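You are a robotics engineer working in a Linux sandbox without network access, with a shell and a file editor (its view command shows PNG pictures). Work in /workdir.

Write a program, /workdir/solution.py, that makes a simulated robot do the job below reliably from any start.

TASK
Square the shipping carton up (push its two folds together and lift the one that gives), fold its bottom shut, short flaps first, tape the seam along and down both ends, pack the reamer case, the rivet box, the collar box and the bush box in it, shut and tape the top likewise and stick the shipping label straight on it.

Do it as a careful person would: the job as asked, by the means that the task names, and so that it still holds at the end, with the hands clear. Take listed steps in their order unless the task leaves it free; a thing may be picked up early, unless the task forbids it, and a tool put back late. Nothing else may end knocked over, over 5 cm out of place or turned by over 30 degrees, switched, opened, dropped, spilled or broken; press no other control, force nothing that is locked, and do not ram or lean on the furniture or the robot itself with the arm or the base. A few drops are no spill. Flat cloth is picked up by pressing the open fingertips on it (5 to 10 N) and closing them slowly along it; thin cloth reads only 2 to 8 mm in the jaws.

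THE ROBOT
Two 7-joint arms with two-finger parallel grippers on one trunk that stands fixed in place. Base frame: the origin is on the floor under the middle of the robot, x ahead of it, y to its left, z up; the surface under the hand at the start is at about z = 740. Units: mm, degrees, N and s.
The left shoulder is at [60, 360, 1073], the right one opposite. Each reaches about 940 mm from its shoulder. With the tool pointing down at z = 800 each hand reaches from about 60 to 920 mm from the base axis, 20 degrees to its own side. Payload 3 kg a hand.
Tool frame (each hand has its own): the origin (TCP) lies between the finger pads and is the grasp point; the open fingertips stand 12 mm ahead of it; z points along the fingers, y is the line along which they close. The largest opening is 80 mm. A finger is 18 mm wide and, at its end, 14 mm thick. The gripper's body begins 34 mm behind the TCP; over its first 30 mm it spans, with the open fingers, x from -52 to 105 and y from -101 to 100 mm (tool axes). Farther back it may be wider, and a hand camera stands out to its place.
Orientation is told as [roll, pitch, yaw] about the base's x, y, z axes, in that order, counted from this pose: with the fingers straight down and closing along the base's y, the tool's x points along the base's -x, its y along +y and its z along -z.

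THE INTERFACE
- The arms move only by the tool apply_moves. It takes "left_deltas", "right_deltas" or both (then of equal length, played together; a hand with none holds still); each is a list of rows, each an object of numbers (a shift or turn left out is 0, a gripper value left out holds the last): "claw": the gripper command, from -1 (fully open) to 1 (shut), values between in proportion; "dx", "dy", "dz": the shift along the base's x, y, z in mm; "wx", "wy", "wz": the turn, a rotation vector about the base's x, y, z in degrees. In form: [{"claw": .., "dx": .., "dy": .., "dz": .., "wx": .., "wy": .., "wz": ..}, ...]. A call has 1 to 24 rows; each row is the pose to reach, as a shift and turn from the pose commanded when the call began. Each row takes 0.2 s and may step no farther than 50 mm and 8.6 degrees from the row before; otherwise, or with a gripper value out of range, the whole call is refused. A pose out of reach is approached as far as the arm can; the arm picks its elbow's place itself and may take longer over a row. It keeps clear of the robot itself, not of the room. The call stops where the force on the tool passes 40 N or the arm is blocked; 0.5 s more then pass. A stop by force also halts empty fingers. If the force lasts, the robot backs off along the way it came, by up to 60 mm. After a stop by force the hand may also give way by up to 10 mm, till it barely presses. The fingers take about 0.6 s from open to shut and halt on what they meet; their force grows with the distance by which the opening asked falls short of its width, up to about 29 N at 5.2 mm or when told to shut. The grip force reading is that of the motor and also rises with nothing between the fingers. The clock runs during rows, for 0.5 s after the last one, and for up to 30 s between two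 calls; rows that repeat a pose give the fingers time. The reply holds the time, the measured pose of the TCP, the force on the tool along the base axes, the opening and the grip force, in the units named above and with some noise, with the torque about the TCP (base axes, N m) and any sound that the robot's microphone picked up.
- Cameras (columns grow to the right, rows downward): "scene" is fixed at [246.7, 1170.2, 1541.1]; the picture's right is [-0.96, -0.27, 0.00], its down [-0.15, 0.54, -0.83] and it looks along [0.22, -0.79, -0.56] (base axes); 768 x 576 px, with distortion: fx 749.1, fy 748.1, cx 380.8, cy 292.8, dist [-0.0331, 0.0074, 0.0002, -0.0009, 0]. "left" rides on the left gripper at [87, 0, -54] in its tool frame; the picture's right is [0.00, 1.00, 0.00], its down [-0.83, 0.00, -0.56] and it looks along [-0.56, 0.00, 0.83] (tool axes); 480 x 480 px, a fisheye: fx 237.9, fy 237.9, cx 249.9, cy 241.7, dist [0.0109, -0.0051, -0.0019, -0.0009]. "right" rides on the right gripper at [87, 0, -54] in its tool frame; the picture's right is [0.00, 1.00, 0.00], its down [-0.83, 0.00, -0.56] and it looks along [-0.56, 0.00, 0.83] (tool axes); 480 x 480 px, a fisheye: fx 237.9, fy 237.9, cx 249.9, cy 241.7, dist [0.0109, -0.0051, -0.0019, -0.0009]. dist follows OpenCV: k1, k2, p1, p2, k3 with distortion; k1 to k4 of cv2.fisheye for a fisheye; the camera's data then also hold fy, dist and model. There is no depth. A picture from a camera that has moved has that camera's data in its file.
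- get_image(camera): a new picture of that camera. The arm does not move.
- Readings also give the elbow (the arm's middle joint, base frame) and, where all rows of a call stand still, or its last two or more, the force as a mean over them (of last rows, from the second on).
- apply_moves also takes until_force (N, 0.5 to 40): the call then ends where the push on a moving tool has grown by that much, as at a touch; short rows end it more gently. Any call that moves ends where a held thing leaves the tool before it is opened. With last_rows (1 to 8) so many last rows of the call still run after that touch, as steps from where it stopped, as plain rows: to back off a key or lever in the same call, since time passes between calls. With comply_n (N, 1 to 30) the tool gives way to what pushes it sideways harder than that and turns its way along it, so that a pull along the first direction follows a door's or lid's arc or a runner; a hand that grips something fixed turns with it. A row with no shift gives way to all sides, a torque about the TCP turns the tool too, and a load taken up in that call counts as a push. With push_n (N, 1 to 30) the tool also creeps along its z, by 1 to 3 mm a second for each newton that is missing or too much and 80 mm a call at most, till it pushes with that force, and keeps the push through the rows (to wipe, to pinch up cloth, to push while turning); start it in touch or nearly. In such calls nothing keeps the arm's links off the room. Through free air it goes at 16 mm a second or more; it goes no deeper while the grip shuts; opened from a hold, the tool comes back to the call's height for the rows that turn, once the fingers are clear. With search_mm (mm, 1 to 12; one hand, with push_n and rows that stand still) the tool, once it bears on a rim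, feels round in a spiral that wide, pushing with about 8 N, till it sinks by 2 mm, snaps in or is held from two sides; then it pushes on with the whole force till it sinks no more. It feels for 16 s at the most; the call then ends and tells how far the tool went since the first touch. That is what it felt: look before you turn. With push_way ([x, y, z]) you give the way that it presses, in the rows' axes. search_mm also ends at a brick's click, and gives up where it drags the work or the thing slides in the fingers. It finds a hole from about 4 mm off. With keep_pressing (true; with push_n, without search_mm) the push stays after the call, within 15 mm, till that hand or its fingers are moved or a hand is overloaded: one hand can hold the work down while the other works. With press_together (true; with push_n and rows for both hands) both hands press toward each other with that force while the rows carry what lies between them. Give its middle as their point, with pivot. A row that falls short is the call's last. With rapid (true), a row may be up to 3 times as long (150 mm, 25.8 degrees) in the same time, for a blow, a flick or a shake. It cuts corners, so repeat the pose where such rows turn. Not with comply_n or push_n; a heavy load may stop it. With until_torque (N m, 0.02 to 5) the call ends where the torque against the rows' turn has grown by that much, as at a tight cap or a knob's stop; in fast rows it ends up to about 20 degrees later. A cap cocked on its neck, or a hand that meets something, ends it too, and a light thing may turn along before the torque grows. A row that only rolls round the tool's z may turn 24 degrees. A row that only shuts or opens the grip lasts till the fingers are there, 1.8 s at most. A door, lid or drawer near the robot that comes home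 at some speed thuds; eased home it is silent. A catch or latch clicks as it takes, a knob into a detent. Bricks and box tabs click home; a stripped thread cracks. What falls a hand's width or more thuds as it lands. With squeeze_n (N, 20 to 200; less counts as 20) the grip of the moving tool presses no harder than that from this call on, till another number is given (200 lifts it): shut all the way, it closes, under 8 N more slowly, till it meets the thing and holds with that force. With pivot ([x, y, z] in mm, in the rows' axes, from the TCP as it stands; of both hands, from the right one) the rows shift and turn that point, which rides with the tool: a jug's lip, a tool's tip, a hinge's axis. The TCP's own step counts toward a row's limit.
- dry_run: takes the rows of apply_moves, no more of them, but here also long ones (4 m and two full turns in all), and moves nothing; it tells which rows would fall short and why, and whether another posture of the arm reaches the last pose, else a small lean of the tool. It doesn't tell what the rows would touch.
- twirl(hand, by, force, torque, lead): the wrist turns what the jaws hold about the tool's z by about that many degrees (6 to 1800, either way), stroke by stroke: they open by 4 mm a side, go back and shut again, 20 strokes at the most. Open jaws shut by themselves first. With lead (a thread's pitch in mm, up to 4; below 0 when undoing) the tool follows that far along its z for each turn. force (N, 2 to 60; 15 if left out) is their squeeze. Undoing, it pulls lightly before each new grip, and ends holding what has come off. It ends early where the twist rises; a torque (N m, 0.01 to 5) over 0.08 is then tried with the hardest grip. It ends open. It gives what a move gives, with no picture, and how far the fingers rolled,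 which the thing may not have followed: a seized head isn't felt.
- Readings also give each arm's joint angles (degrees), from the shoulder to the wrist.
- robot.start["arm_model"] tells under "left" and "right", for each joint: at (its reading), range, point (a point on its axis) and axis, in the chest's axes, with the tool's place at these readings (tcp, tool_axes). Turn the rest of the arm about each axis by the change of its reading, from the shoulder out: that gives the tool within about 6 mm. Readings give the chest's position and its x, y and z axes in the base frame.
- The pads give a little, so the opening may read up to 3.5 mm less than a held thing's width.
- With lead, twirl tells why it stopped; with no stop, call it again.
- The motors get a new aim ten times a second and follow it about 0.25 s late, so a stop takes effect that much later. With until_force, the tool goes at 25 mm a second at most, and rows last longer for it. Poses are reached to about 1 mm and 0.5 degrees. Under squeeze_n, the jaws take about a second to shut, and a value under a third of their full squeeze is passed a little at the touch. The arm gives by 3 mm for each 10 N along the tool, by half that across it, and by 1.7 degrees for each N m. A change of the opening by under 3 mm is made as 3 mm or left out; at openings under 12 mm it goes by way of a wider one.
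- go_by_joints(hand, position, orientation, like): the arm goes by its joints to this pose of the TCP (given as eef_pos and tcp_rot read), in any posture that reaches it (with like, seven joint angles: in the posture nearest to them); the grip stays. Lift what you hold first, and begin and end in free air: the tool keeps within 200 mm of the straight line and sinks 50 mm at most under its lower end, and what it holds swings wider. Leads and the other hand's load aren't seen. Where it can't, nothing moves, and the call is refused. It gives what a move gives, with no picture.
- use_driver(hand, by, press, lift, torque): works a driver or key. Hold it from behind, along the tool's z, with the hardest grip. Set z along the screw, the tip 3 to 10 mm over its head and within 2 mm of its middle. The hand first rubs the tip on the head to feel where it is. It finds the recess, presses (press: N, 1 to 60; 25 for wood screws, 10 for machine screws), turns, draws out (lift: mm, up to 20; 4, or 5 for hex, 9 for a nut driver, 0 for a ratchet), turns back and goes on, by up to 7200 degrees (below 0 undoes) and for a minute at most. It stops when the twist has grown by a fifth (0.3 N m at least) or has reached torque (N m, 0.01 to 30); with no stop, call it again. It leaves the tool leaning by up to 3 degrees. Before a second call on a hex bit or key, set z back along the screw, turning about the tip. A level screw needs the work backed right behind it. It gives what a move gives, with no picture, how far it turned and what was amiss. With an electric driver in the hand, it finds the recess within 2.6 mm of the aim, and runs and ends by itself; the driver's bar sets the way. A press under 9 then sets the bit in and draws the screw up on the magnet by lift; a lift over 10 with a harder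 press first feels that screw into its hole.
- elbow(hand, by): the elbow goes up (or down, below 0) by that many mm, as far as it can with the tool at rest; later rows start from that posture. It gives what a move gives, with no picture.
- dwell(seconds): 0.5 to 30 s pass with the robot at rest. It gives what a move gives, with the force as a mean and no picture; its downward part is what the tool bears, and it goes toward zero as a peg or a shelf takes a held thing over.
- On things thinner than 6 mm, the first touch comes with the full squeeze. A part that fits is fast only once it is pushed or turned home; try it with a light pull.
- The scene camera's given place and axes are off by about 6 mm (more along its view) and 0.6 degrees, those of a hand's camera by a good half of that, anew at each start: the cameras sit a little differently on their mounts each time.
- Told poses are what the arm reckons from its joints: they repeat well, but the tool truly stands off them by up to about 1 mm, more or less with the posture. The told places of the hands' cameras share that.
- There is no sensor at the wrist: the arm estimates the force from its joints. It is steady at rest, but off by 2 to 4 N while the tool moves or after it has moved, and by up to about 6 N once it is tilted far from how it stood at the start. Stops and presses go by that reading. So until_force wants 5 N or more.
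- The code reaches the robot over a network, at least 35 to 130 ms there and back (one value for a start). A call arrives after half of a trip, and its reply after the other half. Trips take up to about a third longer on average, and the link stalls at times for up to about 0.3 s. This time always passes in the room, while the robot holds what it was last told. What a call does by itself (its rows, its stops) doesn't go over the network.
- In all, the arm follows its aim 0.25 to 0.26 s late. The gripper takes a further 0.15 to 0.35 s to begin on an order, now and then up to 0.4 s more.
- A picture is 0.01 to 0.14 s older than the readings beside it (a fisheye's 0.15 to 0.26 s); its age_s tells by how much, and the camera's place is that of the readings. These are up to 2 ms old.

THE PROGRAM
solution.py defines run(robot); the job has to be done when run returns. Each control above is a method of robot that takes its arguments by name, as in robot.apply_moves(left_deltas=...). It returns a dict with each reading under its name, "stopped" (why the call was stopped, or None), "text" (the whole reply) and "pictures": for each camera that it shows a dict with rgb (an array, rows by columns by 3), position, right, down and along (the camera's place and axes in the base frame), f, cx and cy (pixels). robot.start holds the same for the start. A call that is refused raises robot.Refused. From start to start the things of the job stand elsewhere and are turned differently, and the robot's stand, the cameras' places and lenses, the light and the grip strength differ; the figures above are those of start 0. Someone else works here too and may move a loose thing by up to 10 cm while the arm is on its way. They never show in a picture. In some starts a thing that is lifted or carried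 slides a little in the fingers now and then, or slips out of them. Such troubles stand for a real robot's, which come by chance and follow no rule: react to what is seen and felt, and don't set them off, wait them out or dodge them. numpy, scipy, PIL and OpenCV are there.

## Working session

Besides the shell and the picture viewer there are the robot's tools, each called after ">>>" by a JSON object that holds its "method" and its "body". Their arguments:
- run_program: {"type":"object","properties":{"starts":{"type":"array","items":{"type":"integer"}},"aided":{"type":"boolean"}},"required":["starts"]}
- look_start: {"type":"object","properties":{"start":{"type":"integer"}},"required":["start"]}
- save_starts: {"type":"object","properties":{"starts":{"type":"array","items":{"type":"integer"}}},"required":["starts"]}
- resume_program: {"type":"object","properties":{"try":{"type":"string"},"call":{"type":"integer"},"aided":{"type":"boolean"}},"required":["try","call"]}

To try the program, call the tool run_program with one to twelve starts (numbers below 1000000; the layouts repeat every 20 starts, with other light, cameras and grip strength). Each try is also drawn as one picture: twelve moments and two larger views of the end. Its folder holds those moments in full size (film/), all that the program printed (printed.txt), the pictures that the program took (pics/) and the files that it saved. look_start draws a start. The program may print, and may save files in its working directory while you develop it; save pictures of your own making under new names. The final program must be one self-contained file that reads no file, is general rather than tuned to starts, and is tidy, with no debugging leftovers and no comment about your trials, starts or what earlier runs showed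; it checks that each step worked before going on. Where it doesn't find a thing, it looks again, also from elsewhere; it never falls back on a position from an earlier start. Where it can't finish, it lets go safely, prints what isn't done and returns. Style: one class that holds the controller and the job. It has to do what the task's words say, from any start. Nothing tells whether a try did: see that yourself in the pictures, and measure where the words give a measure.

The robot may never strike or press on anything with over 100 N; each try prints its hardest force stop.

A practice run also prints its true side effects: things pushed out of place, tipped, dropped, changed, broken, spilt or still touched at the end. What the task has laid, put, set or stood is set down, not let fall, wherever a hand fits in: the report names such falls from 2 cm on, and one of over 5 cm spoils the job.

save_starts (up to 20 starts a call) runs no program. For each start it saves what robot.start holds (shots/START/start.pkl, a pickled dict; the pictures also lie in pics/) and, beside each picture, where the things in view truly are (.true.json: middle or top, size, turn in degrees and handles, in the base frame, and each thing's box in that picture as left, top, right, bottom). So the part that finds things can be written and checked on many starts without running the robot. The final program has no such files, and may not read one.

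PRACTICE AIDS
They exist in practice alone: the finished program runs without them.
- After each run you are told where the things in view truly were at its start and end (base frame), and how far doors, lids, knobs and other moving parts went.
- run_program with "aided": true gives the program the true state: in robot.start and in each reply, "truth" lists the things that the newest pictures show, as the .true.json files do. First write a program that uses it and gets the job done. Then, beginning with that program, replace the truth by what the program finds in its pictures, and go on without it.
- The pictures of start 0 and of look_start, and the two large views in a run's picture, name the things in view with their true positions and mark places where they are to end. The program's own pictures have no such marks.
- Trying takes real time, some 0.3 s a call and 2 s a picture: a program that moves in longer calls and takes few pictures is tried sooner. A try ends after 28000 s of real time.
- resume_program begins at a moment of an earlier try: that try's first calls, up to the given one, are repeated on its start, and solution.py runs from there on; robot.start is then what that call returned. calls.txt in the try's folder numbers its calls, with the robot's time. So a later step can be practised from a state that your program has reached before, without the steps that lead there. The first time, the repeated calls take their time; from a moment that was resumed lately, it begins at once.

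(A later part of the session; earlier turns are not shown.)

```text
truly, at the start (base frame, mm): shipping carton middle [587.0, -151.0, 742.0], turned -110.0 degrees; reamer case middle [460.0, 307.0, 752.0], turned 17.0 degrees; shipping carton inside top [545.0, -136.0, 818.0], turned -110.0 degrees; rivet box middle [497.0, 197.0, 758.0], turned -6.0 degrees; collar box middle [673.0, 75.0, 758.0], turned 141.0 degrees; bush box middle [352.0, -13.0, 757.0], turned 5.0 degrees; shipping label middle [737.0, -414.0, 815.0], turned -69.0 degrees; shipping carton back top flap middle [620.0, -322.0, 751.0], turned to 0.0 degrees (shut 90.0, open 0.0); shipping carton right top flap middle [606.0, -349.0, 744.0], turned to -0.0 degrees (shut 90.0, open 0.0); shipping carton back wall middle [536.0, -292.0, 751.0], turned to 178.0 degrees (shut 90.0, open 0.0); red tape gun middle [505.0, -504.0, 769.0], turned -1.0 degrees; shipping carton right wall middle [526.0, -321.0, 744.0], turned to 2.0 degrees (shut 90.0, open 0.0); label feeder middle [761.0, -404.0, 777.0], turned -69.0 degrees; shipping carton back bottom flap middle [453.0, -262.0, 751.0], turned to 0.0 degrees (shut 90.0, open 0.0); shipping carton right bottom flap middle [446.0, -292.0, 744.0], turned to -0.0 degrees (shut 90.0, open 0.0); shipping carton front top flap middle [670.0, -180.0, 742.0], turned to 0.0 degrees (shut 90.0, open 0.0)
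truly, at the end (base frame, mm): shipping carton middle [562.0, 80.0, 792.0], turned -1.0 degrees; shipping label middle [566.0, 43.0, 845.0], turned -91.0 degrees; red tape gun middle [504.0, -503.0, 769.0], turned 0.0 degrees; shipping carton front top flap middle [561.0, 42.0, 843.0], turned to 90.0 degrees (shut 90.0, open 0.0); green tray middle [442.0, 553.0, 757.0], turned -90.0 degrees; shipping carton back top flap middle [565.0, -35.0, 843.0], turned to 89.7 degrees (shut 90.0, open 0.0); shipping carton back wall middle [565.0, -73.0, 792.0], turned to 92.5 degrees (shut 90.0, open 0.0); shipping carton left top flap middle [494.0, 6.0, 839.0], turned to 89.7 degrees (shut 90.0, open 0.0); label feeder middle [761.0, -404.0, 777.0], turned -69.0 degrees; red tray middle [647.0, 550.0, 757.0], turned -90.0 degrees; shipping carton left wall middle [456.0, 6.0, 792.0], turned to 87.5 degrees (shut 90.0, open 0.0); shipping carton right top flap middle [632.0, 0.0, 839.0], turned to 89.7 degrees (shut 90.0, open 0.0)
truly, parts that move: shipping carton back top flap turns from 90 (shut) to 0 (open) degrees: 0 at the start, -89.1 to 90.1 on the way, 89.7 at the end; shipping carton right top flap turns from 90 (shut) to 0 (open) degrees: -0 at the start, -1.5 to 99.1 on the way, 89.7 at the end; shipping carton back wall turns from 90 (shut) to 0 (open) degrees: 178 at the start, 45.4 to 178 on the way, 92.5 at the end; shipping carton right wall turns from 90 (shut) to 0 (open) degrees: 2 at the start, 2 to 134.6 on the way, 87.5 at the end; shipping carton back bottom flap turns from 90 (shut) to 0 (open) degrees: 0 at the start, -90 to 90.3 on the way, 90 at the end; shipping carton right bottom flap turns from 90 (shut) to 0 (open) degrees: -0 at the start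, -0 to 103.4 on the way, 89.7 at the end; shipping carton front top flap turns from 90 (shut) to 0 (open) degrees: 0 at the start, -89.7 to 90.1 on the way, 90 at the end; shipping carton left wall turns from 90 (shut) to 0 (open) degrees: 2 at the start, 2 to 134.6 on the way, 87.5 at the end
The carton is packed, taped and labelled.

start 253: the program ran to its end; ended at 862 s after 405 calls; force stops 0; side effects: none; picture: runs/099_start253/film.png
truly, at the start (base frame, mm): shipping carton middle [522.0, 33.0, 742.0], turned -101.0 degrees; reamer case middle [537.0, 205.0, 752.0], turned 18.0 degrees; shipping carton inside top [478.0, 41.0, 818.0], turned -101.0 degrees; rivet box middle [309.0, 338.0, 758.0], turned -95.0 degrees; collar box middle [494.0, 333.0, 758.0], turned 39.0 degrees; bush box middle [392.0, 192.0, 757.0], turned 166.0 degrees; shipping label middle [685.0, -335.0, 815.0], turned -115.0 degrees; shipping carton back wall middle [494.0, -115.0, 751.0], turned to 178.0 degrees (shut 90.0, open 0.0); shipping carton back bottom flap middle [406.0, -98.0, 751.0], turned to 0.0 degrees (shut 90.0, open 0.0); shipping carton back top flap middle [581.0, -131.0, 751.0], turned to 0.0 degrees (shut 90.0, open 0.0); shipping carton left wall middle [527.0, 62.0, 748.0], turned to 2.0 degrees (shut 90.0, open 0.0); shipping carton front bottom flap middle [434.0, 49.0, 742.0], turned to 0.0 degrees (shut 90.0, open 0.0); shipping carton left bottom flap middle [444.0, 78.0, 748.0], turned to 0.0 degrees (shut 90.0, open 0.0); shipping carton front top flap middle [609.0, 16.0, 742.0], turned to 0.0 degrees (shut 90.0, open 0.0); shipping carton left top flap middle [611.0, 46.0, 748.0], turned to 0.0 degrees (shut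 90.0, open 0.0); leaflet middle [777.0, 2.0, 873.0], turned -94.0 degrees
truly, at the end (base frame, mm): shipping carton middle [505.0, 134.0, 792.0], turned -1.0 degrees; shipping label middle [508.0, 94.0, 845.0], turned -90.0 degrees; red tape gun middle [410.0, -357.0, 769.0], turned 7.0 degrees; shipping carton front top flap middle [504.0, 95.0, 843.0], turned to 90.0 degrees (shut 90.0, open 0.0); label feeder middle [709.0, -346.0, 777.0], turned -115.0 degrees; shipping carton back top flap middle [509.0, 18.0, 843.0], turned to 89.7 degrees (shut 90.0, open 0.0); shipping carton back wall middle [508.0, -20.0, 792.0], turned to 92.4 degrees (shut 90.0, open 0.0); shipping carton left top flap middle [438.0, 59.0, 839.0], turned to 89.7 degrees (shut 90.0, open 0.0); red tray middle [547.0, 650.0, 757.0], turned -90.0 degrees; shipping carton right top flap middle [575.0, 54.0, 839.0], turned to 89.7 degrees (shut 90.0, open 0.0); shipping carton left wall middle [400.0, 58.0, 792.0], turned to 87.6 degrees (shut 90.0, open 0.0); shipping carton front bottom flap middle [504.0, 95.0, 742.0], turned to 90.0 degrees (shut 90.0, open 0.0)
truly, parts that move: shipping carton back wall turns from 90 (shut) to 0 (open) degrees: 178 at the start, 45 to 178 on the way, 92.4 at the end; shipping carton back bottom flap turns from 90 (shut) to 0 (open) degrees: 0 at the start, -90 to 90.3 on the way, 90 at the end; shipping carton back top flap turns from 90 (shut) to 0 (open) degrees: 0 at the start, -88.7 to 90.2 on the way, 89.7 at the end; shipping carton left wall turns from 90 (shut) to 0 (open) degrees: 2 at the start, 2 to 135 on the way, 87.6 at the end; shipping carton front bottom flap turns from 90 (shut) to 0 (open) degrees: 0 at the start, -90.1 to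 90.3 on the way, 90 at the end; shipping carton left bottom flap turns from 90 (shut) to 0 (open) degrees: 0 at the start, 0 to 101 on the way, 89.7 at the end; shipping carton front top flap turns from 90 (shut) to 0 (open) degrees: 0 at the start, -88.7 to 90.2 on the way, 90 at the end; shipping carton left top flap turns from 90 (shut) to 0 (open) degrees: 0 at the start, -0.4 to 101.2 on the way, 89.7 at the end
The carton is packed, taped and labelled.

start 254: the program ran to its end; ended at 854 s after 402 calls; force stops 0; side effects: none; picture: runs/099_start254/film.png
truly, at the start (base frame, mm): shipping carton middle [377.0, -59.0, 742.0], turned -89.0 degrees; reamer case middle [457.0, 288.0, 752.0], turned -137.0 degrees; shipping carton inside top [333.0, -60.0, 818.0], turned -89.0 degrees; rivet box middle [578.0, 226.0, 758.0], turned -101.0 degrees; collar box middle [308.0, 158.0, 758.0], turned -179.0 degrees; bush box middle [329.0, 259.0, 757.0], turned 126.0 degrees; shipping label middle [651.0, -352.0, 815.0], turned -121.0 degrees; label feeder middle [674.0, -366.0, 777.0], turned -121.0 degrees; shipping carton back top flap middle [469.0, -207.0, 751.0], turned to 0.0 degrees (shut 90.0, open 0.0); leaflet middle [734.0, 62.0, 873.0], turned -91.0 degrees; shipping carton front top flap middle [466.0, -58.0, 742.0], turned to 0.0 degrees (shut 90.0, open 0.0); shipping carton left top flap middle [462.0, -28.0, 748.0], turned to 0.0 degrees (shut 90.0, open 0.0); shipping carton back wall middle [380.0, -209.0, 751.0], turned to 178.0 degrees (shut 90.0, open 0.0); red tape gun middle [412.0, -432.0, 769.0], turned 13.0 degrees; shipping carton left wall middle [377.0, -29.0, 748.0], turned to 2.0 degrees (shut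 90.0, open 0.0)
truly, at the end (base frame, mm): shipping carton middle [477.0, 149.0, 792.0], turned 0.0 degrees; reamer case middle [532.0, 400.0, 752.0], turned 178.0 degrees; shipping label middle [478.0, 111.0, 845.0], turned -90.0 degrees; red tape gun middle [408.0, -431.0, 769.0], turned 13.0 degrees; label feeder middle [674.0, -366.0, 777.0], turned -121.0 degrees; shipping carton front top flap middle [477.0, 110.0, 843.0], turned to 90.2 degrees (shut 90.0, open 0.0); red tray middle [547.0, 600.0, 757.0], turned -90.0 degrees; shipping carton back top flap middle [479.0, 33.0, 843.0], turned to 89.9 degrees (shut 90.0, open 0.0); shipping carton back wall middle [479.0, -5.0, 792.0], turned to 90.6 degrees (shut 90.0, open 0.0); green tray middle [342.0, 603.0, 757.0], turned -90.0 degrees; shipping carton left top flap middle [409.0, 72.0, 839.0], turned to 89.9 degrees (shut 90.0, open 0.0); shipping carton right top flap middle [547.0, 71.0, 839.0], turned to 89.9 degrees (shut 90.0, open 0.0); shipping carton front bottom flap middle [477.0, 110.0, 742.0], turned to 90.0 degrees (shut 90.0, open 0.0); shipping carton right wall middle [585.0, 72.0, 792.0], turned to 89.4 degrees (shut 90.0, open 0.0); shipping carton left wall middle [371.0, 72.0, 792.0], turned to 89.4 degrees (shut 90.0, open 0.0)
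truly, parts that move: shipping carton back top flap turns from 90 (shut) to 0 (open) degrees: 0 at the start, -89.6 to 90.3 on the way, 89.9 at the end; shipping carton front top flap turns from 90 (shut) to 0 (open) degrees: 0 at the start, -88.9 to 90.3 on the way, 90.2 at the end; shipping carton left top flap turns from 90 (shut) to 0 (open) degrees: 0 at the start, -0.3 to 101.7 on the way, 89.9 at the end; shipping carton back wall turns from 90 (shut) to 0 (open) degrees: 178 at the start, 45.2 to 178 on the way, 90.6 at the end; shipping carton left wall turns from 90 (shut) to 0 (open) degrees: 2 at the start, 2 to 134.8 on the way, 89.4 at the end; shipping carton back bottom flap turns from 90 (shut) to 0 (open) degrees: 0 at the start, -89.8 to 90.3 on the way, 90 at the end; shipping carton left bottom flap turns from 90 (shut) to 0 (open) degrees: 0 at the start, 0 to 102.9 on the way, 89.7 at the end; shipping carton front bottom flap turns from 90 (shut) to 0 (open) degrees: 0 at the start, -90.4 to 90.3 on the way, 90 at the end
Trouble: stopped in row 9 (left hand): the held thing left the tool
Not done as asked: the reamer case fell into the carton instead of being set down.
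The carton is packed, taped and labelled.

start 255: the program ran to its end; ended at 811 s after 382 calls; force stops 0; side effects: none; picture: runs/099_start255/film.png
truly, at the start (base frame, mm): shipping carton middle [402.0, 20.0, 742.0], turned -90.0 degrees; reamer case middle [606.0, 31.0, 752.0], turned -27.0 degrees; shipping carton inside top [357.0, 20.0, 818.0], turned -90.0 degrees; rivet box middle [355.0, 185.0, 758.0], turned -12.0 degrees; collar box middle [431.0, 399.0, 758.0], turned -66.0 degrees; bush box middle [553.0, 153.0, 757.0], turned 5.0 degrees; shipping label middle [627.0, -335.0, 815.0], turned -90.0 degrees; shipping carton back top flap middle [491.0, -130.0, 751.0], turned to 0.0 degrees (shut 90.0, open 0.0); leaflet middle [781.0, 15.0, 873.0], turned -90.0 degrees; shipping carton front top flap middle [491.0, 20.0, 742.0], turned to 0.0 degrees (shut 90.0, open 0.0); label feeder middle [653.0, -335.0, 777.0], turned -90.0 degrees; shipping carton back wall middle [402.0, -130.0, 751.0], turned to 178.0 degrees (shut 90.0, open 0.0); shipping carton left top flap middle [487.0, 50.0, 748.0], turned to 0.0 degrees (shut 90.0, open 0.0); shipping carton left wall middle [402.0, 50.0, 748.0], turned to 2.0 degrees (shut 90.0, open 0.0); shipping carton back bottom flap middle [313.0, -130.0, 751.0], turned to 0.0 degrees (shut 90.0, open 0.0); shipping carton front bottom flap middle [313.0, 20.0, 742.0], turned to 0.0 degrees (shut 90.0, open 0.0)
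truly, at the end (base frame, mm): shipping carton middle [524.0, 120.0, 792.0], turned -1.0 degrees; shipping label middle [524.0, 82.0, 845.0], turned -91.0 degrees; red tape gun middle [406.0, -425.0, 769.0], turned 1.0 degrees; label feeder middle [653.0, -335.0, 777.0], turned -90.0 degrees; shipping carton front top flap middle [523.0, 82.0, 843.0], turned to 90.0 degrees (shut 90.0, open 0.0); shipping carton back top flap middle [526.0, 5.0, 843.0], turned to 89.7 degrees (shut 90.0, open 0.0); shipping carton back wall middle [525.0, -33.0, 792.0], turned to 91.7 degrees (shut 90.0, open 0.0); shipping carton left top flap middle [456.0, 46.0, 839.0], turned to 89.7 degrees (shut 90.0, open 0.0); red tray middle [547.0, 650.0, 757.0], turned -90.0 degrees; shipping carton right top flap middle [593.0, 41.0, 839.0], turned to 89.7 degrees (shut 90.0, open 0.0); shipping carton left wall middle [418.0, 46.0, 792.0], turned to 88.3 degrees (shut 90.0, open 0.0); shipping carton front bottom flap middle [523.0, 82.0, 742.0], turned to 90.0 degrees (shut 90.0, open 0.0)
truly, parts that move: shipping carton back top flap turns from 90 (shut) to 0 (open) degrees: 0 at the start, -89.4 to 90.1 on the way, 89.7 at the end; shipping carton front top flap turns from 90 (shut) to 0 (open) degrees: 0 at the start, -89 to 90.1 on the way, 90 at the end; shipping carton back wall turns from 90 (shut) to 0 (open) degrees: 178 at the start, 45.2 to 178 on the way, 91.7 at the end; shipping carton left top flap turns from 90 (shut) to 0 (open) degrees: 0 at the start, -0.9 to 101.7 on the way, 89.7 at the end; shipping carton left wall turns from 90 (shut) to 0 (open) degrees: 2 at the start, 2 to 134.8 on the way, 88.3 at the end; shipping carton back bottom flap turns from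 90 (shut) to 0 (open) degrees: 0 at the start, -90 to 90.3 on the way, 90 at the end; shipping carton front bottom flap turns from 90 (shut) to 0 (open) degrees: 0 at the start, -89.9 to 90.3 on the way, 90 at the end; shipping carton left bottom flap turns from 90 (shut) to 0 (open) degrees: 0 at the start, 0 to 102.3 on the way, 89.7 at the end
The carton is packed, taped and labelled.

start 256: the program ran to its end; ended at 962 s after 463 calls; force stops 0; side effects: none; picture: runs/099_start256/film.png
truly, at the start (base frame, mm): shipping carton middle [502.0, -30.0, 742.0], turned -90.0 degrees; reamer case middle [722.0, -3.0, 752.0], turned -104.0 degrees; shipping carton inside top [457.0, -30.0, 818.0], turned -90.0 degrees; rivet box middle [564.0, 312.0, 758.0], turned -18.0 degrees; collar box middle [654.0, 226.0, 758.0], turned -5.0 degrees; bush box middle [416.0, 327.0, 757.0], turned -97.0 degrees; shipping label middle [727.0, -385.0, 815.0], turned -90.0 degrees; shipping carton back top flap middle [591.0, -180.0, 751.0], turned to 0.0 degrees (shut 90.0, open 0.0); shipping carton back wall middle [502.0, -180.0, 751.0], turned to 178.0 degrees (shut 90.0, open 0.0); shipping carton right top flap middle [587.0, -210.0, 744.0], turned to -0.0 degrees (shut 90.0, open 0.0); shipping carton right wall middle [502.0, -210.0, 744.0], turned to 2.0 degrees (shut 90.0, open 0.0); shipping carton back bottom flap middle [413.0, -180.0, 751.0], turned to 0.0 degrees (shut 90.0, open 0.0); shipping carton right bottom flap middle [417.0, -210.0, 744.0], turned to -0.0 degrees (shut 90.0, open 0.0); shipping carton left wall middle [502.0, 0.0, 748.0], turned to 2.0 degrees (shut 90.0, open 0.0); shipping carton front top flap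 middle [591.0, -30.0, 742.0], turned to 0.0 degrees (shut 90.0, open 0.0); shipping carton left top flap middle [587.0, 0.0, 748.0], turned to 0.0 degrees (shut 90.0, open 0.0)
truly, at the end (base frame, mm): shipping carton middle [557.0, 79.0, 792.0], turned -1.0 degrees; shipping label middle [560.0, 40.0, 845.0], turned -91.0 degrees; red tape gun middle [505.0, -474.0, 769.0], turned 0.0 degrees; shipping carton front top flap middle [557.0, 41.0, 843.0], turned to 90.1 degrees (shut 90.0, open 0.0); shipping carton back top flap middle [562.0, -37.0, 843.0], turned to 89.8 degrees (shut 90.0, open 0.0); shipping carton back wall middle [561.0, -75.0, 792.0], turned to 92.5 degrees (shut 90.0, open 0.0); label feeder middle [753.0, -385.0, 777.0], turned -90.0 degrees; shipping carton left top flap middle [490.0, 5.0, 839.0], turned to 89.8 degrees (shut 90.0, open 0.0); green tray middle [442.0, 603.0, 757.0], turned -90.0 degrees; shipping carton left wall middle [452.0, 4.0, 792.0], turned to 87.5 degrees (shut 90.0, open 0.0); shipping carton right top flap middle [628.0, -1.0, 839.0], turned to 89.8 degrees (shut 90.0, open 0.0); red tray middle [647.0, 600.0, 757.0], turned -90.0 degrees
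truly, parts that move: shipping carton back top flap turns from 90 (shut) to 0 (open) degrees: 0 at the start, -89.3 to 90.2 on the way, 89.8 at the end; shipping carton back wall turns from 90 (shut) to 0 (open) degrees: 178 at the start, 45.5 to 178 on the way, 92.5 at the end; shipping carton right top flap turns from 90 (shut) to 0 (open) degrees: -0 at the start, -0 to 98.8 on the way, 89.8 at the end; shipping carton right wall turns from 90 (shut) to 0 (open) degrees: 2 at the start, 2 to 134.5 on the way, 87.5 at the end; shipping carton back bottom flap turns from 90 (shut) to 0 (open) degrees: 0 at the start, -90.9 to 90.1 on the way, 90 at the end; shipping carton right bottom flap turns from 90 (shut) to 0 (open) degrees: -0 at the start, -0 to 103.6 on the way, 89.7 at the end; shipping carton left wall turns from 90 (shut) to 0 (open) degrees: 2 at the start, 2 to 134.5 on the way, 87.5 at the end; shipping carton front top flap turns from 90 (shut) to 0 (open) degrees: 0 at the start, -88.7 to 90.2 on the way, 90.1 at the end
Trouble: stopped in row 4 (left hand): the held thing left the tool
Trouble: stopped in row 7 (left hand): the held thing left the tool
The carton is packed, taped and labelled.

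start 257: the program ran to its end; ended at 981 s after 484 calls; force stops 1, the hardest at 40 N; side effects: none; picture: runs/099_start257/film.png
truly, at the start (base frame, mm): shipping carton middle [488.0, -132.0, 742.0], turned -110.0 degrees; reamer case middle [564.0, 84.0, 752.0], turned -72.0 degrees; shipping carton inside top [446.0, -117.0, 818.0], turned -110.0 degrees; rivet box middle [341.0, 49.0, 758.0], turned 167.0 degrees; collar box middle [389.0, 264.0, 758.0], turned -48.0 degrees; bush box middle [541.0, 223.0, 757.0], turned 17.0 degrees; shipping label middle [672.0, -452.0, 815.0], turned -80.0 degrees; shipping carton back wall middle [438.0, -273.0, 751.0], turned to 178.0 degrees (shut 90.0, open 0.0); shipping carton back top flap middle [522.0, -303.0, 751.0], turned to 0.0 degrees (shut 90.0, open 0.0); shipping carton back bottom flap middle [355.0, -243.0, 751.0], turned to 0.0 degrees (shut 90.0, open 0.0); shipping carton right bottom flap middle [348.0, -273.0, 744.0], turned to -0.0 degrees (shut 90.0, open 0.0); shipping carton left wall middle [499.0, -103.0, 748.0], turned to 2.0 degrees (shut 90.0, open 0.0); shipping carton front top flap middle [572.0, -162.0, 742.0], turned to 0.0 degrees (shut 90.0, open 0.0); shipping carton front bottom flap middle [405.0, -102.0, 742.0], turned to 0.0 degrees (shut 90.0, open 0.0); red tape gun middle [392.0, -500.0, 769.0], turned 7.0 degrees; shipping carton left top flap middle [579.0, -132.0, 748.0], turned to 0.0 degrees (shut 90.0, open 0.0)
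truly, at the end (base frame, mm): shipping carton middle [474.0, 149.0, 792.0], turned -1.0 degrees; shipping label middle [474.0, 109.0, 845.0], turned -90.0 degrees; red tray middle [547.0, 550.0, 757.0], turned -90.0 degrees; shipping carton front top flap middle [473.0, 110.0, 843.0], turned to 90.0 degrees (shut 90.0, open 0.0); green tray middle [342.0, 553.0, 757.0], turned -90.0 degrees; red tape gun middle [389.0, -498.0, 769.0], turned 8.0 degrees; shipping carton back top flap middle [476.0, 33.0, 843.0], turned to 89.8 degrees (shut 90.0, open 0.0); shipping carton back wall middle [476.0, -5.0, 792.0], turned to 91.9 degrees (shut 90.0, open 0.0); label feeder middle [698.0, -448.0, 777.0], turned -80.0 degrees; shipping carton left top flap middle [406.0, 74.0, 839.0], turned to 89.7 degrees (shut 90.0, open 0.0); shipping carton right top flap middle [543.0, 69.0, 839.0], turned to 89.7 degrees (shut 90.0, open 0.0); leaflet middle [739.0, -42.0, 873.0], turned -92.0 degrees; shipping carton left wall middle [368.0, 74.0, 792.0], turned to 88.1 degrees (shut 90.0, open 0.0); shipping carton right wall middle [582.0, 70.0, 792.0], turned to 88.1 degrees (shut 90.0, open 0.0)
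truly, parts that move: shipping carton back wall turns from 90 (shut) to 0 (open) degrees: 178 at the start, 45.1 to 178 on the way, 91.9 at the end; shipping carton back top flap turns from 90 (shut) to 0 (open) degrees: 0 at the start, -89.3 to 90.3 on the way, 89.8 at the end; shipping carton back bottom flap turns from 90 (shut) to 0 (open) degrees: 0 at the start, -90.5 to 90.3 on the way, 90 at the end; shipping carton right bottom flap turns from 90 (shut) to 0 (open) degrees: -0 at the start, -0 to 103.5 on the way, 89.7 at the end; shipping carton left wall turns from 90 (shut) to 0 (open) degrees: 2 at the start, 2 to 134.9 on the way, 88.1 at the end; shipping carton front top flap turns from 90 (shut) to 0 (open) degrees: 0 at the start, -88.9 to 90.3 on the way, 90 at the end; shipping carton front bottom flap turns from 90 (shut) to 0 (open) degrees: 0 at the start, -89.6 to 90.3 on the way, 90.1 at the end; shipping carton left top flap turns from 90 (shut) to 0 (open) degrees: 0 at the start, 0 to 101.7 on the way, 89.7 at the end
Trouble: the fingers did not close on the collar box
Trouble: stopped in row 7 (right hand): the held thing left the tool
Trouble: stopped in row 1 (left hand): the force on the tool passed its limit at 40 N (the readings are from after the stop)
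The carton is packed, taped and labelled.
```

```bash
cd /workdir; grep -n "def seen_inside" -A14 src/p1_see.py; grep -n "def classify" -A22 src/p1_see.py; grep -n "MISHAP" -B6 -A26 runs/099_start254/log.txt | cut -c1-200
```

```text
457:def seen_inside(view, carton, name):
458-    """Area in square millimetres that shows a box's colour within the carton's walls."""
459-    points = place(carton, ground(-100, 101, -70, 71, 2, 20).reshape(-1, 3))
460-    return 4 * read(view.kinds[COLOURS[name]] * view.seen, pixels(view, points)).sum()
66:def classify(colours):
67-    """Maps from 0 to 1 of what the pixels show, given their colours relative to the table's."""
68-    u, v, light = colours.transpose(2, 0, 1)
69-    cool, red = ramp(-u - v, 0.18, 0.38), ramp(u - v, 0.3, 0.5)
70-    blue, green = ramp(-v, 0.38, 0.5), np.minimum(ramp(-u, 0.25, 0.4), ramp(v, -0.2, -0.1))
71-    orange = np.minimum(ramp(u, 0.12, 0.26), ramp(v, 0.03, 0.15))
72-    thing, pale = np.maximum.reduce([cool, red, orange]), cool * (1 - np.maximum(blue, green))
73-    greener = cv2.GaussianBlur(0.6 * v - u, (0, 0), 1)
74-    return {"thing": thing, "red": red, "blue": blue, "green": green, "orange": orange, "pale": pale,
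75-            "white": pale * ramp(light, -0.6, 0), "dark": ramp(-light, 0.5, 1),
76-            "card": (1 - thing) * ramp(greener, 0.006, 0.03), "wood": (1 - thing) * ramp(-greener, -0.03, -0.006)}
77-
78-
79-def lookup(values, window, step):
80-    return lambda points: read(values, (points[..., ::-1] - (window[2], window[0])) / step)
81-
82-
83-def chart(views, kinds, heights, window, step=2.0, closed=1):
84-    """Map over the table: +0.5 where the views show one of the kinds at all heights, -0.5 where not."""
85-    grid = ground(*window, step)
86-    total = weight = 1e-6
87-    for view in views:
88-        image = np.minimum(sum(view.kinds[kind] for kind in kinds), 1) - 0.5
22-    SEEN bush box [326.8 259.8 774. ] -54.6 fit nb moved 2 err [-2.2  0.8] -0.6 tilt 0
23-#16 t=34.0 pick L [456 288 796] [ 0  0 43] F[ 1  0 -2] M[-0.15, 0.23, -0.12] o56 Q[ -3  14  10 154 -12  12  62] 
24-#17 t=36.4 pick L [456 288 758] [ 0  0 43] F[ 1  0 -2] M[-0.13, 0.35, -0.04] o56 Q[  2  21   5 152 -16   6  65] 
25-#18 t=38.2 pick L [456 288 758] [ 0  0 43] F[ 0  0 -2] M[-0.05, 0.25, -0.07] o40g34 Q[  2  21   5 152 -16   6  65] 
26-#19 t=39.4 pick L [455 288 803] [ 0  0 43] F[ 1  2 -3] M[-0.24, 0.1, -0.09] o40g35 Q[ -3  12  11 155 -10  13  60] 
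27-#20 t=42.3 set_down L [530 409 776] [0 0 0] F[ 0  1 -1] M[-0.19, 0.21, -0.11] o0g27 Q[-20  24  11 141 -16  16   6] stopped in row 9 (left hand): the held thing left the tool; the commanded pose is 
28:MISHAP stopped in row 9 (left hand): the held thing left the tool 
29-#21 PIC scene carton [377.0, -59.0, 742.0] yaw -89.0 tilt 0 ltf=0.0
30-#24 t=43.7 let_go L [530 409 776] [0 0 0] F[ 0  1 -2] M[-0.17, 0.2, -0.11] o0g27 Q[-20  24  11 141 -16  16   6] R [ 420 -540 1100] [0 0 0] F[ 2  0 -1] M[-0.07, 0.37, 0.09] o80 Q[-12 -28 -13 141  -7
31-#25 t=45.3 let_go L [530 409 776] [0 0 0] F[ 1  1 -1] M[-0.15, 0.22, -0.1] o20 Q[-20  24  11 141 -16  16   6] 
32-#26 t=46.7 let_go L [530 410 826] [0 0 0] F[ 0  1 -2] M[-0.1, 0.23, -0.18] o20 Q[-23  16  15 142 -11  23   2] 
33-#27 t=47.9 let_go R [ 420 -540 1100] [0 0 0] F[ 2  0 -1] M[-0.16, 0.38, 0.1] o80 Q[-12 -28 -13 141  -7  66 -21] 
34-#28 t=48.7 let_go R [ 420 -540 1100] [0 0 0] F[ 2  0 -1] M[-0.17, 0.37, 0.1] o80 Q[-12 -28 -13 141  -7  66 -21] 
35-#29 t=51.7 let_go L [ 480  410 1060] [  0   0 -50] F[ 1  0 -2] M[-0.05, 0.19, -0.1] o20 Q[-19 -21  11 142   5  58 -61] 
36-#30 t=53.0 go_by_joints L [ 480  409 1060] [  0   0 -50] F[-1  2  0] M[-0.26, 0.02, 0.02] o20 Q[ -3 -21  -4 142  -2  58 -56] 
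37-#31 t=55.2 let_go R [ 480 -270 1059] [ 0  0 50] F[ 2 -1  0] M[0.17, 0.51, -0.03] o80 Q[ 11 -20   1 142   0  58 -38] 
38-#32 t=56.2 go_by_joints R [ 480 -270 1060] [ 0  0 50] F[2 0 0] M[0.04, 0.34, -0.02] o80 Q[  5 -20   6 141   2  58 -40] 
39-#33 t=58.4 stand_by L [ 480  409 1060] [0 0 0] F[ 1  1 -2] M[-0.18, 0.28, -0.26] o20 Q[-10 -21   3 142   1  58  -8] R [ 480 -271 1060] [0 0 0] F[1 0 0] M[0.09, 0.17, 0.04] o80 Q[ -2 -20  13 141   5
40-#34 t=59.4 go_by_joints R [ 480 -271 1060] [0 0 0] F[ 0  0 -1] M[-0.03, 0.17, 0.07] o80 Q[  5 -20   7 141   3  58  10] 
41-    SEEN rivet box [577.8 226.5 776. ] 79.0 fit [0.75] err [-0.2  0.5] 0.0 tilt 0
42-    SEEN collar box [307.7 159.6 776. ] 0.6 fit [0.82] err [-0.3  1.6] -0.4 tilt 0
43-    SEEN bush box [328.  259.3 774. ] -54.0 fit [0.75] err [-1.   0.3] 0.0 tilt 0
44-    SEEN reamer case [531.1 398.7 764. ] -3.0 fit [0.69] err [-0.9 -1.3] -1.0 tilt 0
45-#37 t=63.4 park R [ 420 -540 1100] [0 0 0] F[1 1 0] M[-0.08, 0.2, 0.11] o80 Q[-10 -28 -15 141  -8  66 -20] 
46-#38 t=67.0 hover L [328 259 858] [  0  18 -54] F[0 0 0] M[-0.05, 0.07, -0.08] o61 Q[  7 -10  18 166  -8  40 -22] 
47-    SEEN bush box [328.4 259.3 774. ] -54.0 fit [0.89] err [-0.6  0.3] 0.0 tilt 0
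48-#40 t=69.8 pick L [328 259 796] [  0  18 -54] F[-2  1 -2] M[-0.25, 0.02, -0.07] o61 Q[  4   5  17 164 -24  28 -10] 
49-#41 t=71.8 pick L [328 259 768] [  0  18 -54] F[ 0  1 -3] M[-0.13, 0.21, -0.03] o61 Q[  5  12  13 162 -33  24  -3] 
50-#42 t=73.6 pick L [328 259 768] [  0  18 -54] F[ 0  1 -3] M[-0.19, 0.19, -0.04] o45g35 Q[  5  12  13 162 -33  24  -3] 
51-#43 t=74.8 pick L [328 260 813] [  0  18 -54] F[-1  0 -5] M[-0.04, 0.16, -0.11] o45g35 Q[  4   0  18 165 -18  31 -14] 
52-#44 t=77.5 set_down L [393 410 784] [ 0 18  0] F[ 1  0 -2] M[-0.07, 0.43, -0.23] o45g35 Q[-11  13   2 154  -6  31  -3] 
53-#45 t=79.4 set_down L [393 410 768] [ 0 18  0] F[ 1  1 -5] M[-0.17, 0.46, -0.15] o45g35 Q[-11  16   2 154  -6  28  -3] stopped in row 6 (left hand): the force on the tool changed by as much as was 
54-#46 t=80.8 set_down L [393 410 768] [ 0 18  0] F[ 0  1 -3] M[-0.19, 0.43, -0.14] o59 Q[-11  16   2 154  -6  28  -3] 
```

```bash
cd /workdir; grep -nE "STEP|MISHAP|SEEN red|CARTON|TAPE" runs/099_start257/log.txt | cut -c1-220; grep -n "MISHAP stopped in row 7" -B8 -A34 runs/099_start257/log.txt | cut -c1-250; cat dev/off.py
```

```text
1:STEP survey #0
12:STEP square #9
25:MISHAP the fingers did not close on the collar box 
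105:    CARTON [474.2  53.1] yaw -89.4 moved 1 flaps [-2 -2  4  0] shear 0 fit 0.42; err [0.2 0.6] Bb=0 Bt=0 fbf=0 lbf=0 ltf=0 lw=90 rbf=0 rtf=0
106:STEP stand_up #101
117:    CARTON [476.1  70. ] yaw -89.3 moved 1 flaps [2 4 2 6] shear 0 fit 0.45; err [0.1 1. ] Bb=0 fbf=0 lbf=0 ltf=0 lw=88 rbf=0 rtf=0
118:STEP swing_round #113
128:    CARTON [475.   69.1] yaw 1.0 moved 0 flaps [4 0 4 4] shear 1 fit 0.45; err [0.  0.6] Bb=-0 fbf=0 lbf=0 ltf=0 lw=89 rbf=0 rtf=0
129:STEP spread #124
136:    CARTON [475.3  69.4] yaw -0.2 moved 0 flaps [-48 -50   2   2] shear 1 fit 0.41; err [-0.2  0.9] Bb=-50 fbf=-49 lbf=0 ltf=0 lw=88 rbf=0 rtf=0
137:STEP fold #132
154:    CARTON [475.5  71.6] yaw 1.5 moved 2 flaps [52 50 88 90] shear 2 fit 0.46; err [0.5 1.1] Bb=50 fbf=52 lbf=88 ltf=0 lw=88 rbf=88 rtf=0
155:STEP tape #150
160:    SEEN red tape gun [ 299.2 -528.2  769. ] 7.8 fit ([0.57, 0.71], True) err [-2.8  0.8] 0.8 tilt 0
165:MISHAP stopped in row 7 (right hand): the held thing left the tool 
177:    CARTON [475.2  71. ] yaw 0.9 moved 1 flaps [54 50 84 88] shear 1 fit 0.43; err [0.2 0.5] Bb=50 Bt=1 fbf=52 lbf=88 ltf=0 lw=88 rbf=88 rtf=0
180:    CARTON [475.3  70.8] yaw 0.9 moved 0 flaps [54 50 90 88] shear 1 fit 0.44; [475.8  70.6] yaw 1.0 moved 1 flaps [52 50 90 88] shear 2 fit 0.45; err [0.8 0.1] Bb=50 Bt=1 fbf=52 ftf=2 lbf=88 ltf=0 lw=88 rbf=88 rtf=0
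181:    TAPE 0.0
184:    SEEN red tape gun [ 290.5 -547.5  769. ] 8.9 fit ([0.71], True) err [-3.5  0.5] 0.9 tilt 0
186:    CARTON [475.6  71.4] yaw 2.2 moved 1 flaps [52 50 88 90] shear 4 fit 0.46; err [0.6 0.9] Bb=50 Bt=1 fbf=52 lbf=88 ltf=0 lw=88 rbf=88 rtf=0
189:    SEEN red tape gun [ 290.9 -547.9  769. ] 8.9 fit ([0.71], True) err [-3.1  0.1] 0.9 tilt 0
233:    CARTON [475.8  69.7] yaw 2.0 moved 2 flaps [78 78 86 86] shear 4 fit 0.37; err [ 0.3 -0.3] Bb=90 fbf=90 lbf=90 ltf=0 lw=88 rbf=90 rtf=0
234:    TAPE 1.0
235:STEP stow_gun #235
237:    SEEN red tape gun [ 295.4 -528.4  769. ] 8.5 fit ([0.71], True) err [-2.6  0.6] 0.5 tilt 0
238:STEP lay_down #237
249:    CARTON [496.5  67.8] yaw -1.0 moved 2 flaps [78 82 66 86] shear 0 fit 0.37; err [ 1.5 -1.2] Bb=90 Bt=1 fbf=90 ftf=0 lbf=90 ltf=0 rbf=90 rtf=0
250:    TAPE 0.5714285714285714
251:STEP set_upright #249
263:    CARTON [474.5  69.8] yaw -0.7 moved 1 flaps [4 2 0 0] shear 0 fit 0.43; err [0.  0.8] Bb=90 Bt=1 fbf=90 ftf=0 lbf=90 ltf=0 lw=88 rbf=90 rtf=0
264:STEP spread #262
271:    CARTON [474.   70.3] yaw -1.4 moved 1 flaps [-48 -48   0   2] shear -2 fit 0.45; err [-0.5  1.3] Bt=-49 fbf=90 ftf=-49 lbf=90 ltf=0 lw=88 rbf=90 rtf=0
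272:STEP ('bush box',) #270
288:STEP ('collar box',) #284
298:MISHAP stopped in row 1 (left hand): the force on the tool passed its limit at 40 N (the readings are from after the stop) 
310:    CARTON [475.1  72.2] yaw -0.8 moved 2 flaps [-50 -54   0  -6] shear 0 fit 0.45; [475.5  70.7] yaw -0.7 moved 2 flaps [-46 -48   0   0] shear -1 fit 0.43; err [1.  1.7] Bt=-49 fbf=90 ftf=-49 lbf=90 ltf=0 lw=88 rbf
340:    CARTON [474.   67.1] yaw -1.2 moved 4 flaps [-54 -52  -2   0] shear -1 fit 0.48; [474.2  69.2] yaw -1.1 moved 2 flaps [-48 -46   0   0] shear -2 fit 0.42; err [-0.3  0.2] Bt=-49 ftf=-49 lbf=90 ltf=0 lw=88 rbf=90 
341:STEP ('reamer case',) #340
357:STEP ('rivet box',) #355
373:    CARTON [476.8  69.1] yaw -0.2 moved 3 flaps [-52 -62   2   0] shear 0 fit 0.40; [476.3  72.3] yaw -0.7 moved 4 flaps [-58 -52   2   0] shear 0 fit 0.37; [474.9  72.8] yaw -0.4 moved 4 flaps [-48 -48   0   0] shea
374:STEP fold #373
390:    CARTON [474.5  72.4] yaw -0.3 moved 1 flaps [52 50 88 90] shear -1 fit 0.46; err [-0.5  0.4] Bt=50 ftf=51 lbf=90 ltf=88 lw=88 rbf=90 rtf=88
391:STEP tape #390
396:    SEEN red tape gun [ 295.2 -528.2  769. ] 8.5 fit ([0.71], True) err [-2.8  0.8] 0.5 tilt 0
440:    CARTON [475.3  73.2] yaw -0.2 moved 1 flaps [80 78 86 90] shear -1 fit 0.36; err [-0.2  1.2] Bt=90 ftf=90 ltf=90 lw=88 rtf=90
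441:    TAPE 1.0
442:STEP stow_gun #440
444:    SEEN red tape gun [ 295.9 -527.7  769. ] 8.5 fit ([0.72], True) err [-3.1  0.3] 0.5 tilt 0
445:STEP stick_label #442
472:STEP press_label #469
484:STEP stand_by #481
157-#152 t=310.0 go_by_joints L [ 480  409 1060] [  0   0 -50] F[ 0 -3 -2] M[0.31, -0.03, 0.17] o80 Q[ -1 -21  -6 142  -2  58 -55] 
158-#153 t=311.3 go_by_joints R [ 480 -271 1060] [ 0  0 50] F[ 0 -1  1] M[0.21, 0.01, 0.0] o80 Q[  5 -20   7 142   3  58 -40] 
159-#154 t=314.4 hover_gun R [ 390 -512  959] [0 0 9] F[ 0 -1  1] M[0.22, 0.02, -0.09] o56 Q[-16 -22 -10 160  -5  42 -30] 
160-    SEEN red tape gun [ 299.2 -528.2  769. ] 7.8 fit ([0.57, 0.71], True) err [-2.8  0.8] 0.8 tilt 0
161-#156 t=317.1 grasp_gun R [ 356 -521  830] [0 0 8] F[0 0 2] M[-0.02, -0.21, 0.0] o50 Q[-15  -1 -14 167   0  14 -36] 
162-#157 t=320.3 grasp_gun R [ 357 -520  769] [0 0 8] F[2 0 2] M[0.24, 0.12, 0.05] o50 Q[-23  15  -1 164  16   1 -48] 
163-#158 t=322.4 grasp_gun R [ 357 -520  769] [0 0 8] F[2 0 1] M[0.12, 0.36, 0.08] o22g21 Q[-23  15  -1 164  16   1 -48] 
164-#160 t=324.4 tape R [ 366 -488  855] [19 19 -8] F[ 1 -2  0] M[0.25, -0.1, -0.11] o0g17 Q[-17   2 -10 152  16  51 -29] stopped in row 7 (right hand): the held thing left the tool; the commanded pose is now the measured one
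165:MISHAP stopped in row 7 (right hand): the held thing left the tool 
166-#161 PIC scene Bb=50.3 carton [477.0, 147.0, 866.0] yaw -180.0 tilt 90 fbf=51.9 ftf=2.0 lbf=88.5 lw=88.1 rbf=88.4
167-#164 t=325.9 let_go L [ 480  409 1060] [  0   0 -50] F[-1 -2 -2] M[0.14, -0.05, 0.21] o80 Q[ -1 -21  -6 142  -2  58 -55] R [ 366 -488  855] [19 19 -8] F[ 1 -1  0] M[0.24, -0.15, -0.09] o0g16 Q[-17   2 -10 152  16  51 -29] 
168-#165 t=327.1 let_go L [ 480  409 1060] [  0   0 -50] F[-1 -2 -2] M[0.14, -0.05, 0.21] o80 Q[ -1 -21  -6 142  -2  58 -55] 
169-#166 t=327.8 let_go L [ 480  409 1060] [  0   0 -50] F[-1 -2 -2] M[0.14, -0.05, 0.21] o80 Q[ -1 -21  -6 142  -2  58 -55] 
170-#167 t=329.4 let_go R [ 366 -488  855] [19 19 -8] F[ 1 -1  0] M[0.25, -0.15, -0.08] o20 Q[-17   2 -10 152  16  51 -29] 
171-#168 t=330.8 let_go R [ 379 -506  900] [19 19 -8] F[ 0  0 -1] M[0.05, -0.05, 0.02] o20 Q[-18  -3 -11 148  12  59 -27] 
172-#169 t=332.1 let_go L [ 480  409 1060] [  0   0 -50] F[-2 -3 -2] M[0.31, -0.39, 0.07] o80 Q[ -1 -21  -6 142  -2  58 -55] 
173-#170 t=332.9 go_by_joints L [ 480  409 1060] [  0   0 -50] F[-2 -3 -2] M[0.31, -0.39, 0.07] o80 Q[ -1 -21  -6 142  -2  58 -55] 
174-#171 t=336.6 let_go R [ 480 -271 1060] [ 0  0 50] F[0 0 0] M[0.23, -0.18, -0.05] o20 Q[  3 -20   8 142   3  58 -40] 
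175-#172 t=337.4 go_by_joints R [ 480 -271 1060] [ 0  0 50] F[0 0 0] M[0.24, -0.18, -0.05] o20 Q[  3 -20   8 142   3  58 -40] 
176-#173 t=341.9 find_carton L [ 600  196 1067] [   0  -18 -135] F[-1 -2 -2] M[-0.04, 0.03, 0.14] o80 Q[  15    9   -3  107   16   75 -129] R [ 351  -53 1067] [  0 -18  45] F[ 0 -1  0] M[0.32, -0.18, 0.01] o20 Q[ 20 -33  27 154  22  40 -14] 
177-    CARTON [475.2  71. ] yaw 0.9 moved 1 flaps [54 50 84 88] shear 1 fit 0.43; err [0.2 0.5] Bb=50 Bt=1 fbf=52 lbf=88 ltf=0 lw=88 rbf=88 rtf=0
178-#176 t=345.4 find_carton L [ 600  196 1067] [   0  -18 -135] F[-1 -2 -2] M[-0.05, 0.03, 0.14] o80 Q[  15    9   -3  107   16   75 -129] R [ 351  -53 1067] [  0 -18  45] F[ 0 -1  0] M[0.33, -0.17, 0.01] o20 Q[ 20 -33  27 154  22  40 -14] 
179-#179 t=349.6 find_carton L [ 475  255 1054] [  0 -11 -90] F[ 0 -2 -2] M[-0.01, 0.03, 0.16] o80 Q[ 12 -21  -2 144  13  55 -87] R [ 475 -114 1054] [  0 -11  90] F[0 0 1] M[-0.08, -0.05, 0.03] o20 Q[ 21 -12   6 136  14  52 -71] 
180-    CARTON [475.3  70.8] yaw 0.9 moved 0 flaps [54 50 90 88] shear 1 fit 0.44; [475.8  70.6] yaw 1.0 moved 1 flaps [52 50 90 88] shear 2 fit 0.45; err [0.8 0.1] Bb=50 Bt=1 fbf=52 ftf=2 lbf=88 ltf=0 lw=88 rbf=88 rtf=0
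181-    TAPE 0.0
182-#182 t=354.8 stand_by L [ 480  410 1060] [  0   0 -50] F[-1 -2 -2] M[0.14, -0.23, 0.16] o80 Q[ -4 -21  -2 142  -1  58 -56] R [ 480 -271 1060] [ 0  0 50] F[2 2 1] M[-0.2, 0.17, -0.19] o20 Q[  8 -20   4 142   2  58 -39] 
183-#183 t=357.7 hover_gun R [ 386 -516  959] [0 0 8] F[ 0 -1  0] M[0.24, -0.13, -0.07] o56 Q[-16 -23 -10 160  -6  42 -29] 
184-    SEEN red tape gun [ 290.5 -547.5  769. ] 8.9 fit ([0.71], True) err [-3.5  0.5] 0.9 tilt 0
185-#185 t=362.2 find_carton L [ 600  195 1067] [   0  -18 -135] F[ 1 -3 -2] M[0.26, 0.12, -0.02] o80 Q[  12    9    0  107   16   75 -128] R [ 351  -54 1066] [  0 -18  45] F[ 0 -1  1] M[0.36, -0.15, 0.07] o56 Q[ 23 -32  24 154  20  39 -13] 
186-    CARTON [475.6  71.4] yaw 2.2 moved 1 flaps [52 50 88 90] shear 4 fit 0.46; err [0.6 0.9] Bb=50 Bt=1 fbf=52 lbf=88 ltf=0 lw=88 rbf=88 rtf=0
187-#188 t=367.4 stand_by L [ 480  409 1060] [  0   0 -50] F[ 1 -1 -1] M[0.08, 0.11, 0.19] o80 Q[ -3 -21  -3 142  -2  58 -56] R [ 480 -271 1060] [ 0  0 50] F[ 0  2 -2] M[-0.01, -0.09, -0.13] o56 Q[  8 -20   4 141   2  58 -39] 
188-#189 t=370.0 hover_gun R [ 377 -534  960] [0 0 9] F[0 0 0] M[0.11, -0.05, 0.05] o56 Q[-16 -23 -13 160  -8  43 -32] 
189-    SEEN red tape gun [ 290.9 -547.9  769. ] 8.9 fit ([0.71], True) err [-3.1  0.1] 0.9 tilt 0
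190-#191 t=372.8 grasp_gun R [ 348 -539  829] [0 0 9] F[0 0 1] M[0.15, -0.11, 0.06] o50 Q[-14   0 -18 166   0  14 -40] 
191-#192 t=376.0 grasp_gun R [ 348 -539  769] [0 0 9] F[0 0 1] M[0.16, -0.1, 0.07] o50 Q[-24  15  -3 163  19   2 -55] 
192-#193 t=378.0 grasp_gun R [ 348 -539  769] [0 0 9] F[ 0 -1  1] M[-0.05, -0.16, -0.05] o22g20 Q[-24  15  -3 163  19   2 -55] 
193-#195 t=383.1 tape R [484 -89 949] [90 80  2] F[ 0 -2 -4] M[0.04, -0.02, -0.04] o22g21 Q[  2  18   7 139  95  86  13] 
194-    DROOP 0.8 true -0.2
195-#197 t=384.3 feel_roller R [485 -89 941] [86 80 -2] F[ 1 -2 -2] M[-0.18, 0.02, 0.09] o22g21 Q[  2  19   7 139  95  85  13] 
196-#198 t=386.7 feel_roller R [485 -89 936] [85 80 -2] F[ 1 -1 -4] M[0.01, 0.08, 0.11] o22g21 Q[  2  20   7 138  95  85  12] stopped in row 9 (right hand): the force on the tool changed by as much as was asked; the commanded pose now lies on the row
197-#199 t=387.8 feel_roller L [ 480  409 1060] [  0   0 -50] F[-2 -1 -1] M[0.09, -0.25, 0.08] o80 Q[ -3 -21  -3 142  -2  58 -56] R [485 -89 936] [86 80 -2] F[ 1 -1 -4] M[0.0, 0.08, 0.11] o22g21 Q[  2  20   7 138  95  85  12] 
198-    FEEL 4.1
199-#200 t=390.6 run_tape L [409  68 990] [  0 -10   2] F[-4 -2 -1] M[0.16, -0.44, 0.23] o60 Q[  1 -16  42 148   6  37  39] 
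import sys,glob,json,pickle,time,os,numpy as np
sys.path.insert(0,'/workdir/dev')
import lay
from PIL import Image
np.set_printoptions(precision=2,suppress=True,linewidth=200)
src=''.join(open(f).read() for f in sorted(glob.glob('/workdir/src/p[1-4]*.py')))
exec(compile(src,'sol','exec'))
def picture(path):
    c=json.load(open(path.replace('.png','.json'))); c['rgb']=np.array(Image.open(path).convert('RGB')); return c
def survey_views(k,mount=None):
    out=[]; wood={}
    for i,f in enumerate(lay.pics(k)):
        h='left' if 'left' in f else 'right'; p=picture(f)
        v=make_view(p,0 if i<2 else 80); v.hand=h; v.rgb=p['rgb']; out.append(v)
        if h not in wood: wood[h]=wood_colour(v)
        v.colours-=wood[h]; v.kinds=classify(v.colours)
        if mount: v.pose=v.told@mount[h]
    return out
def mont(ims,cols,path='/tmp/a.png'):
    ims=[np.dstack([i]*3) if i.ndim==2 else i for i in ims]
    h=max(i.shape[0] for i in ims); w=max(i.shape[1] for i in ims)
    W=np.zeros((h*((len(ims)+cols-1)//cols),w*cols,3),np.uint8)
    for n,i in enumerate(ims): W[n//cols*h:n//cols*h+i.shape[0],n%cols*w:n%cols*w+i.shape[1]]=np.clip(i,0,255)
    Image.fromarray(W).save(path)
def load(f):
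    d=pickle.load(open(f,'rb')); v=make_view(d['picture'],d['opening']); v.pose=v.told@d['mount']; v.colours-=d['wood']; v.kinds=classify(v.colours)
    v.hand=d['hand']; v.rgb=d['picture']['rgb']; v.d=d; v.T={t['name'].replace('shipping carton ',''):t for t in d['truth'] or []}; v.file=f; return v
def loads(run,pat): return [load(f) for f in sorted(glob.glob(f'/workdir/runs/{run}/v_*_{pat}_*.pkl'))]
def tagged(v,im=None):
    im=np.ascontiguousarray(np.clip(v.rgb if im is None else im,0,255).astype(np.uint8)); cv2.putText(im,os.path.basename(v.file)[2:-4],(4,14),0,.5,(255,255,0)); return im
```

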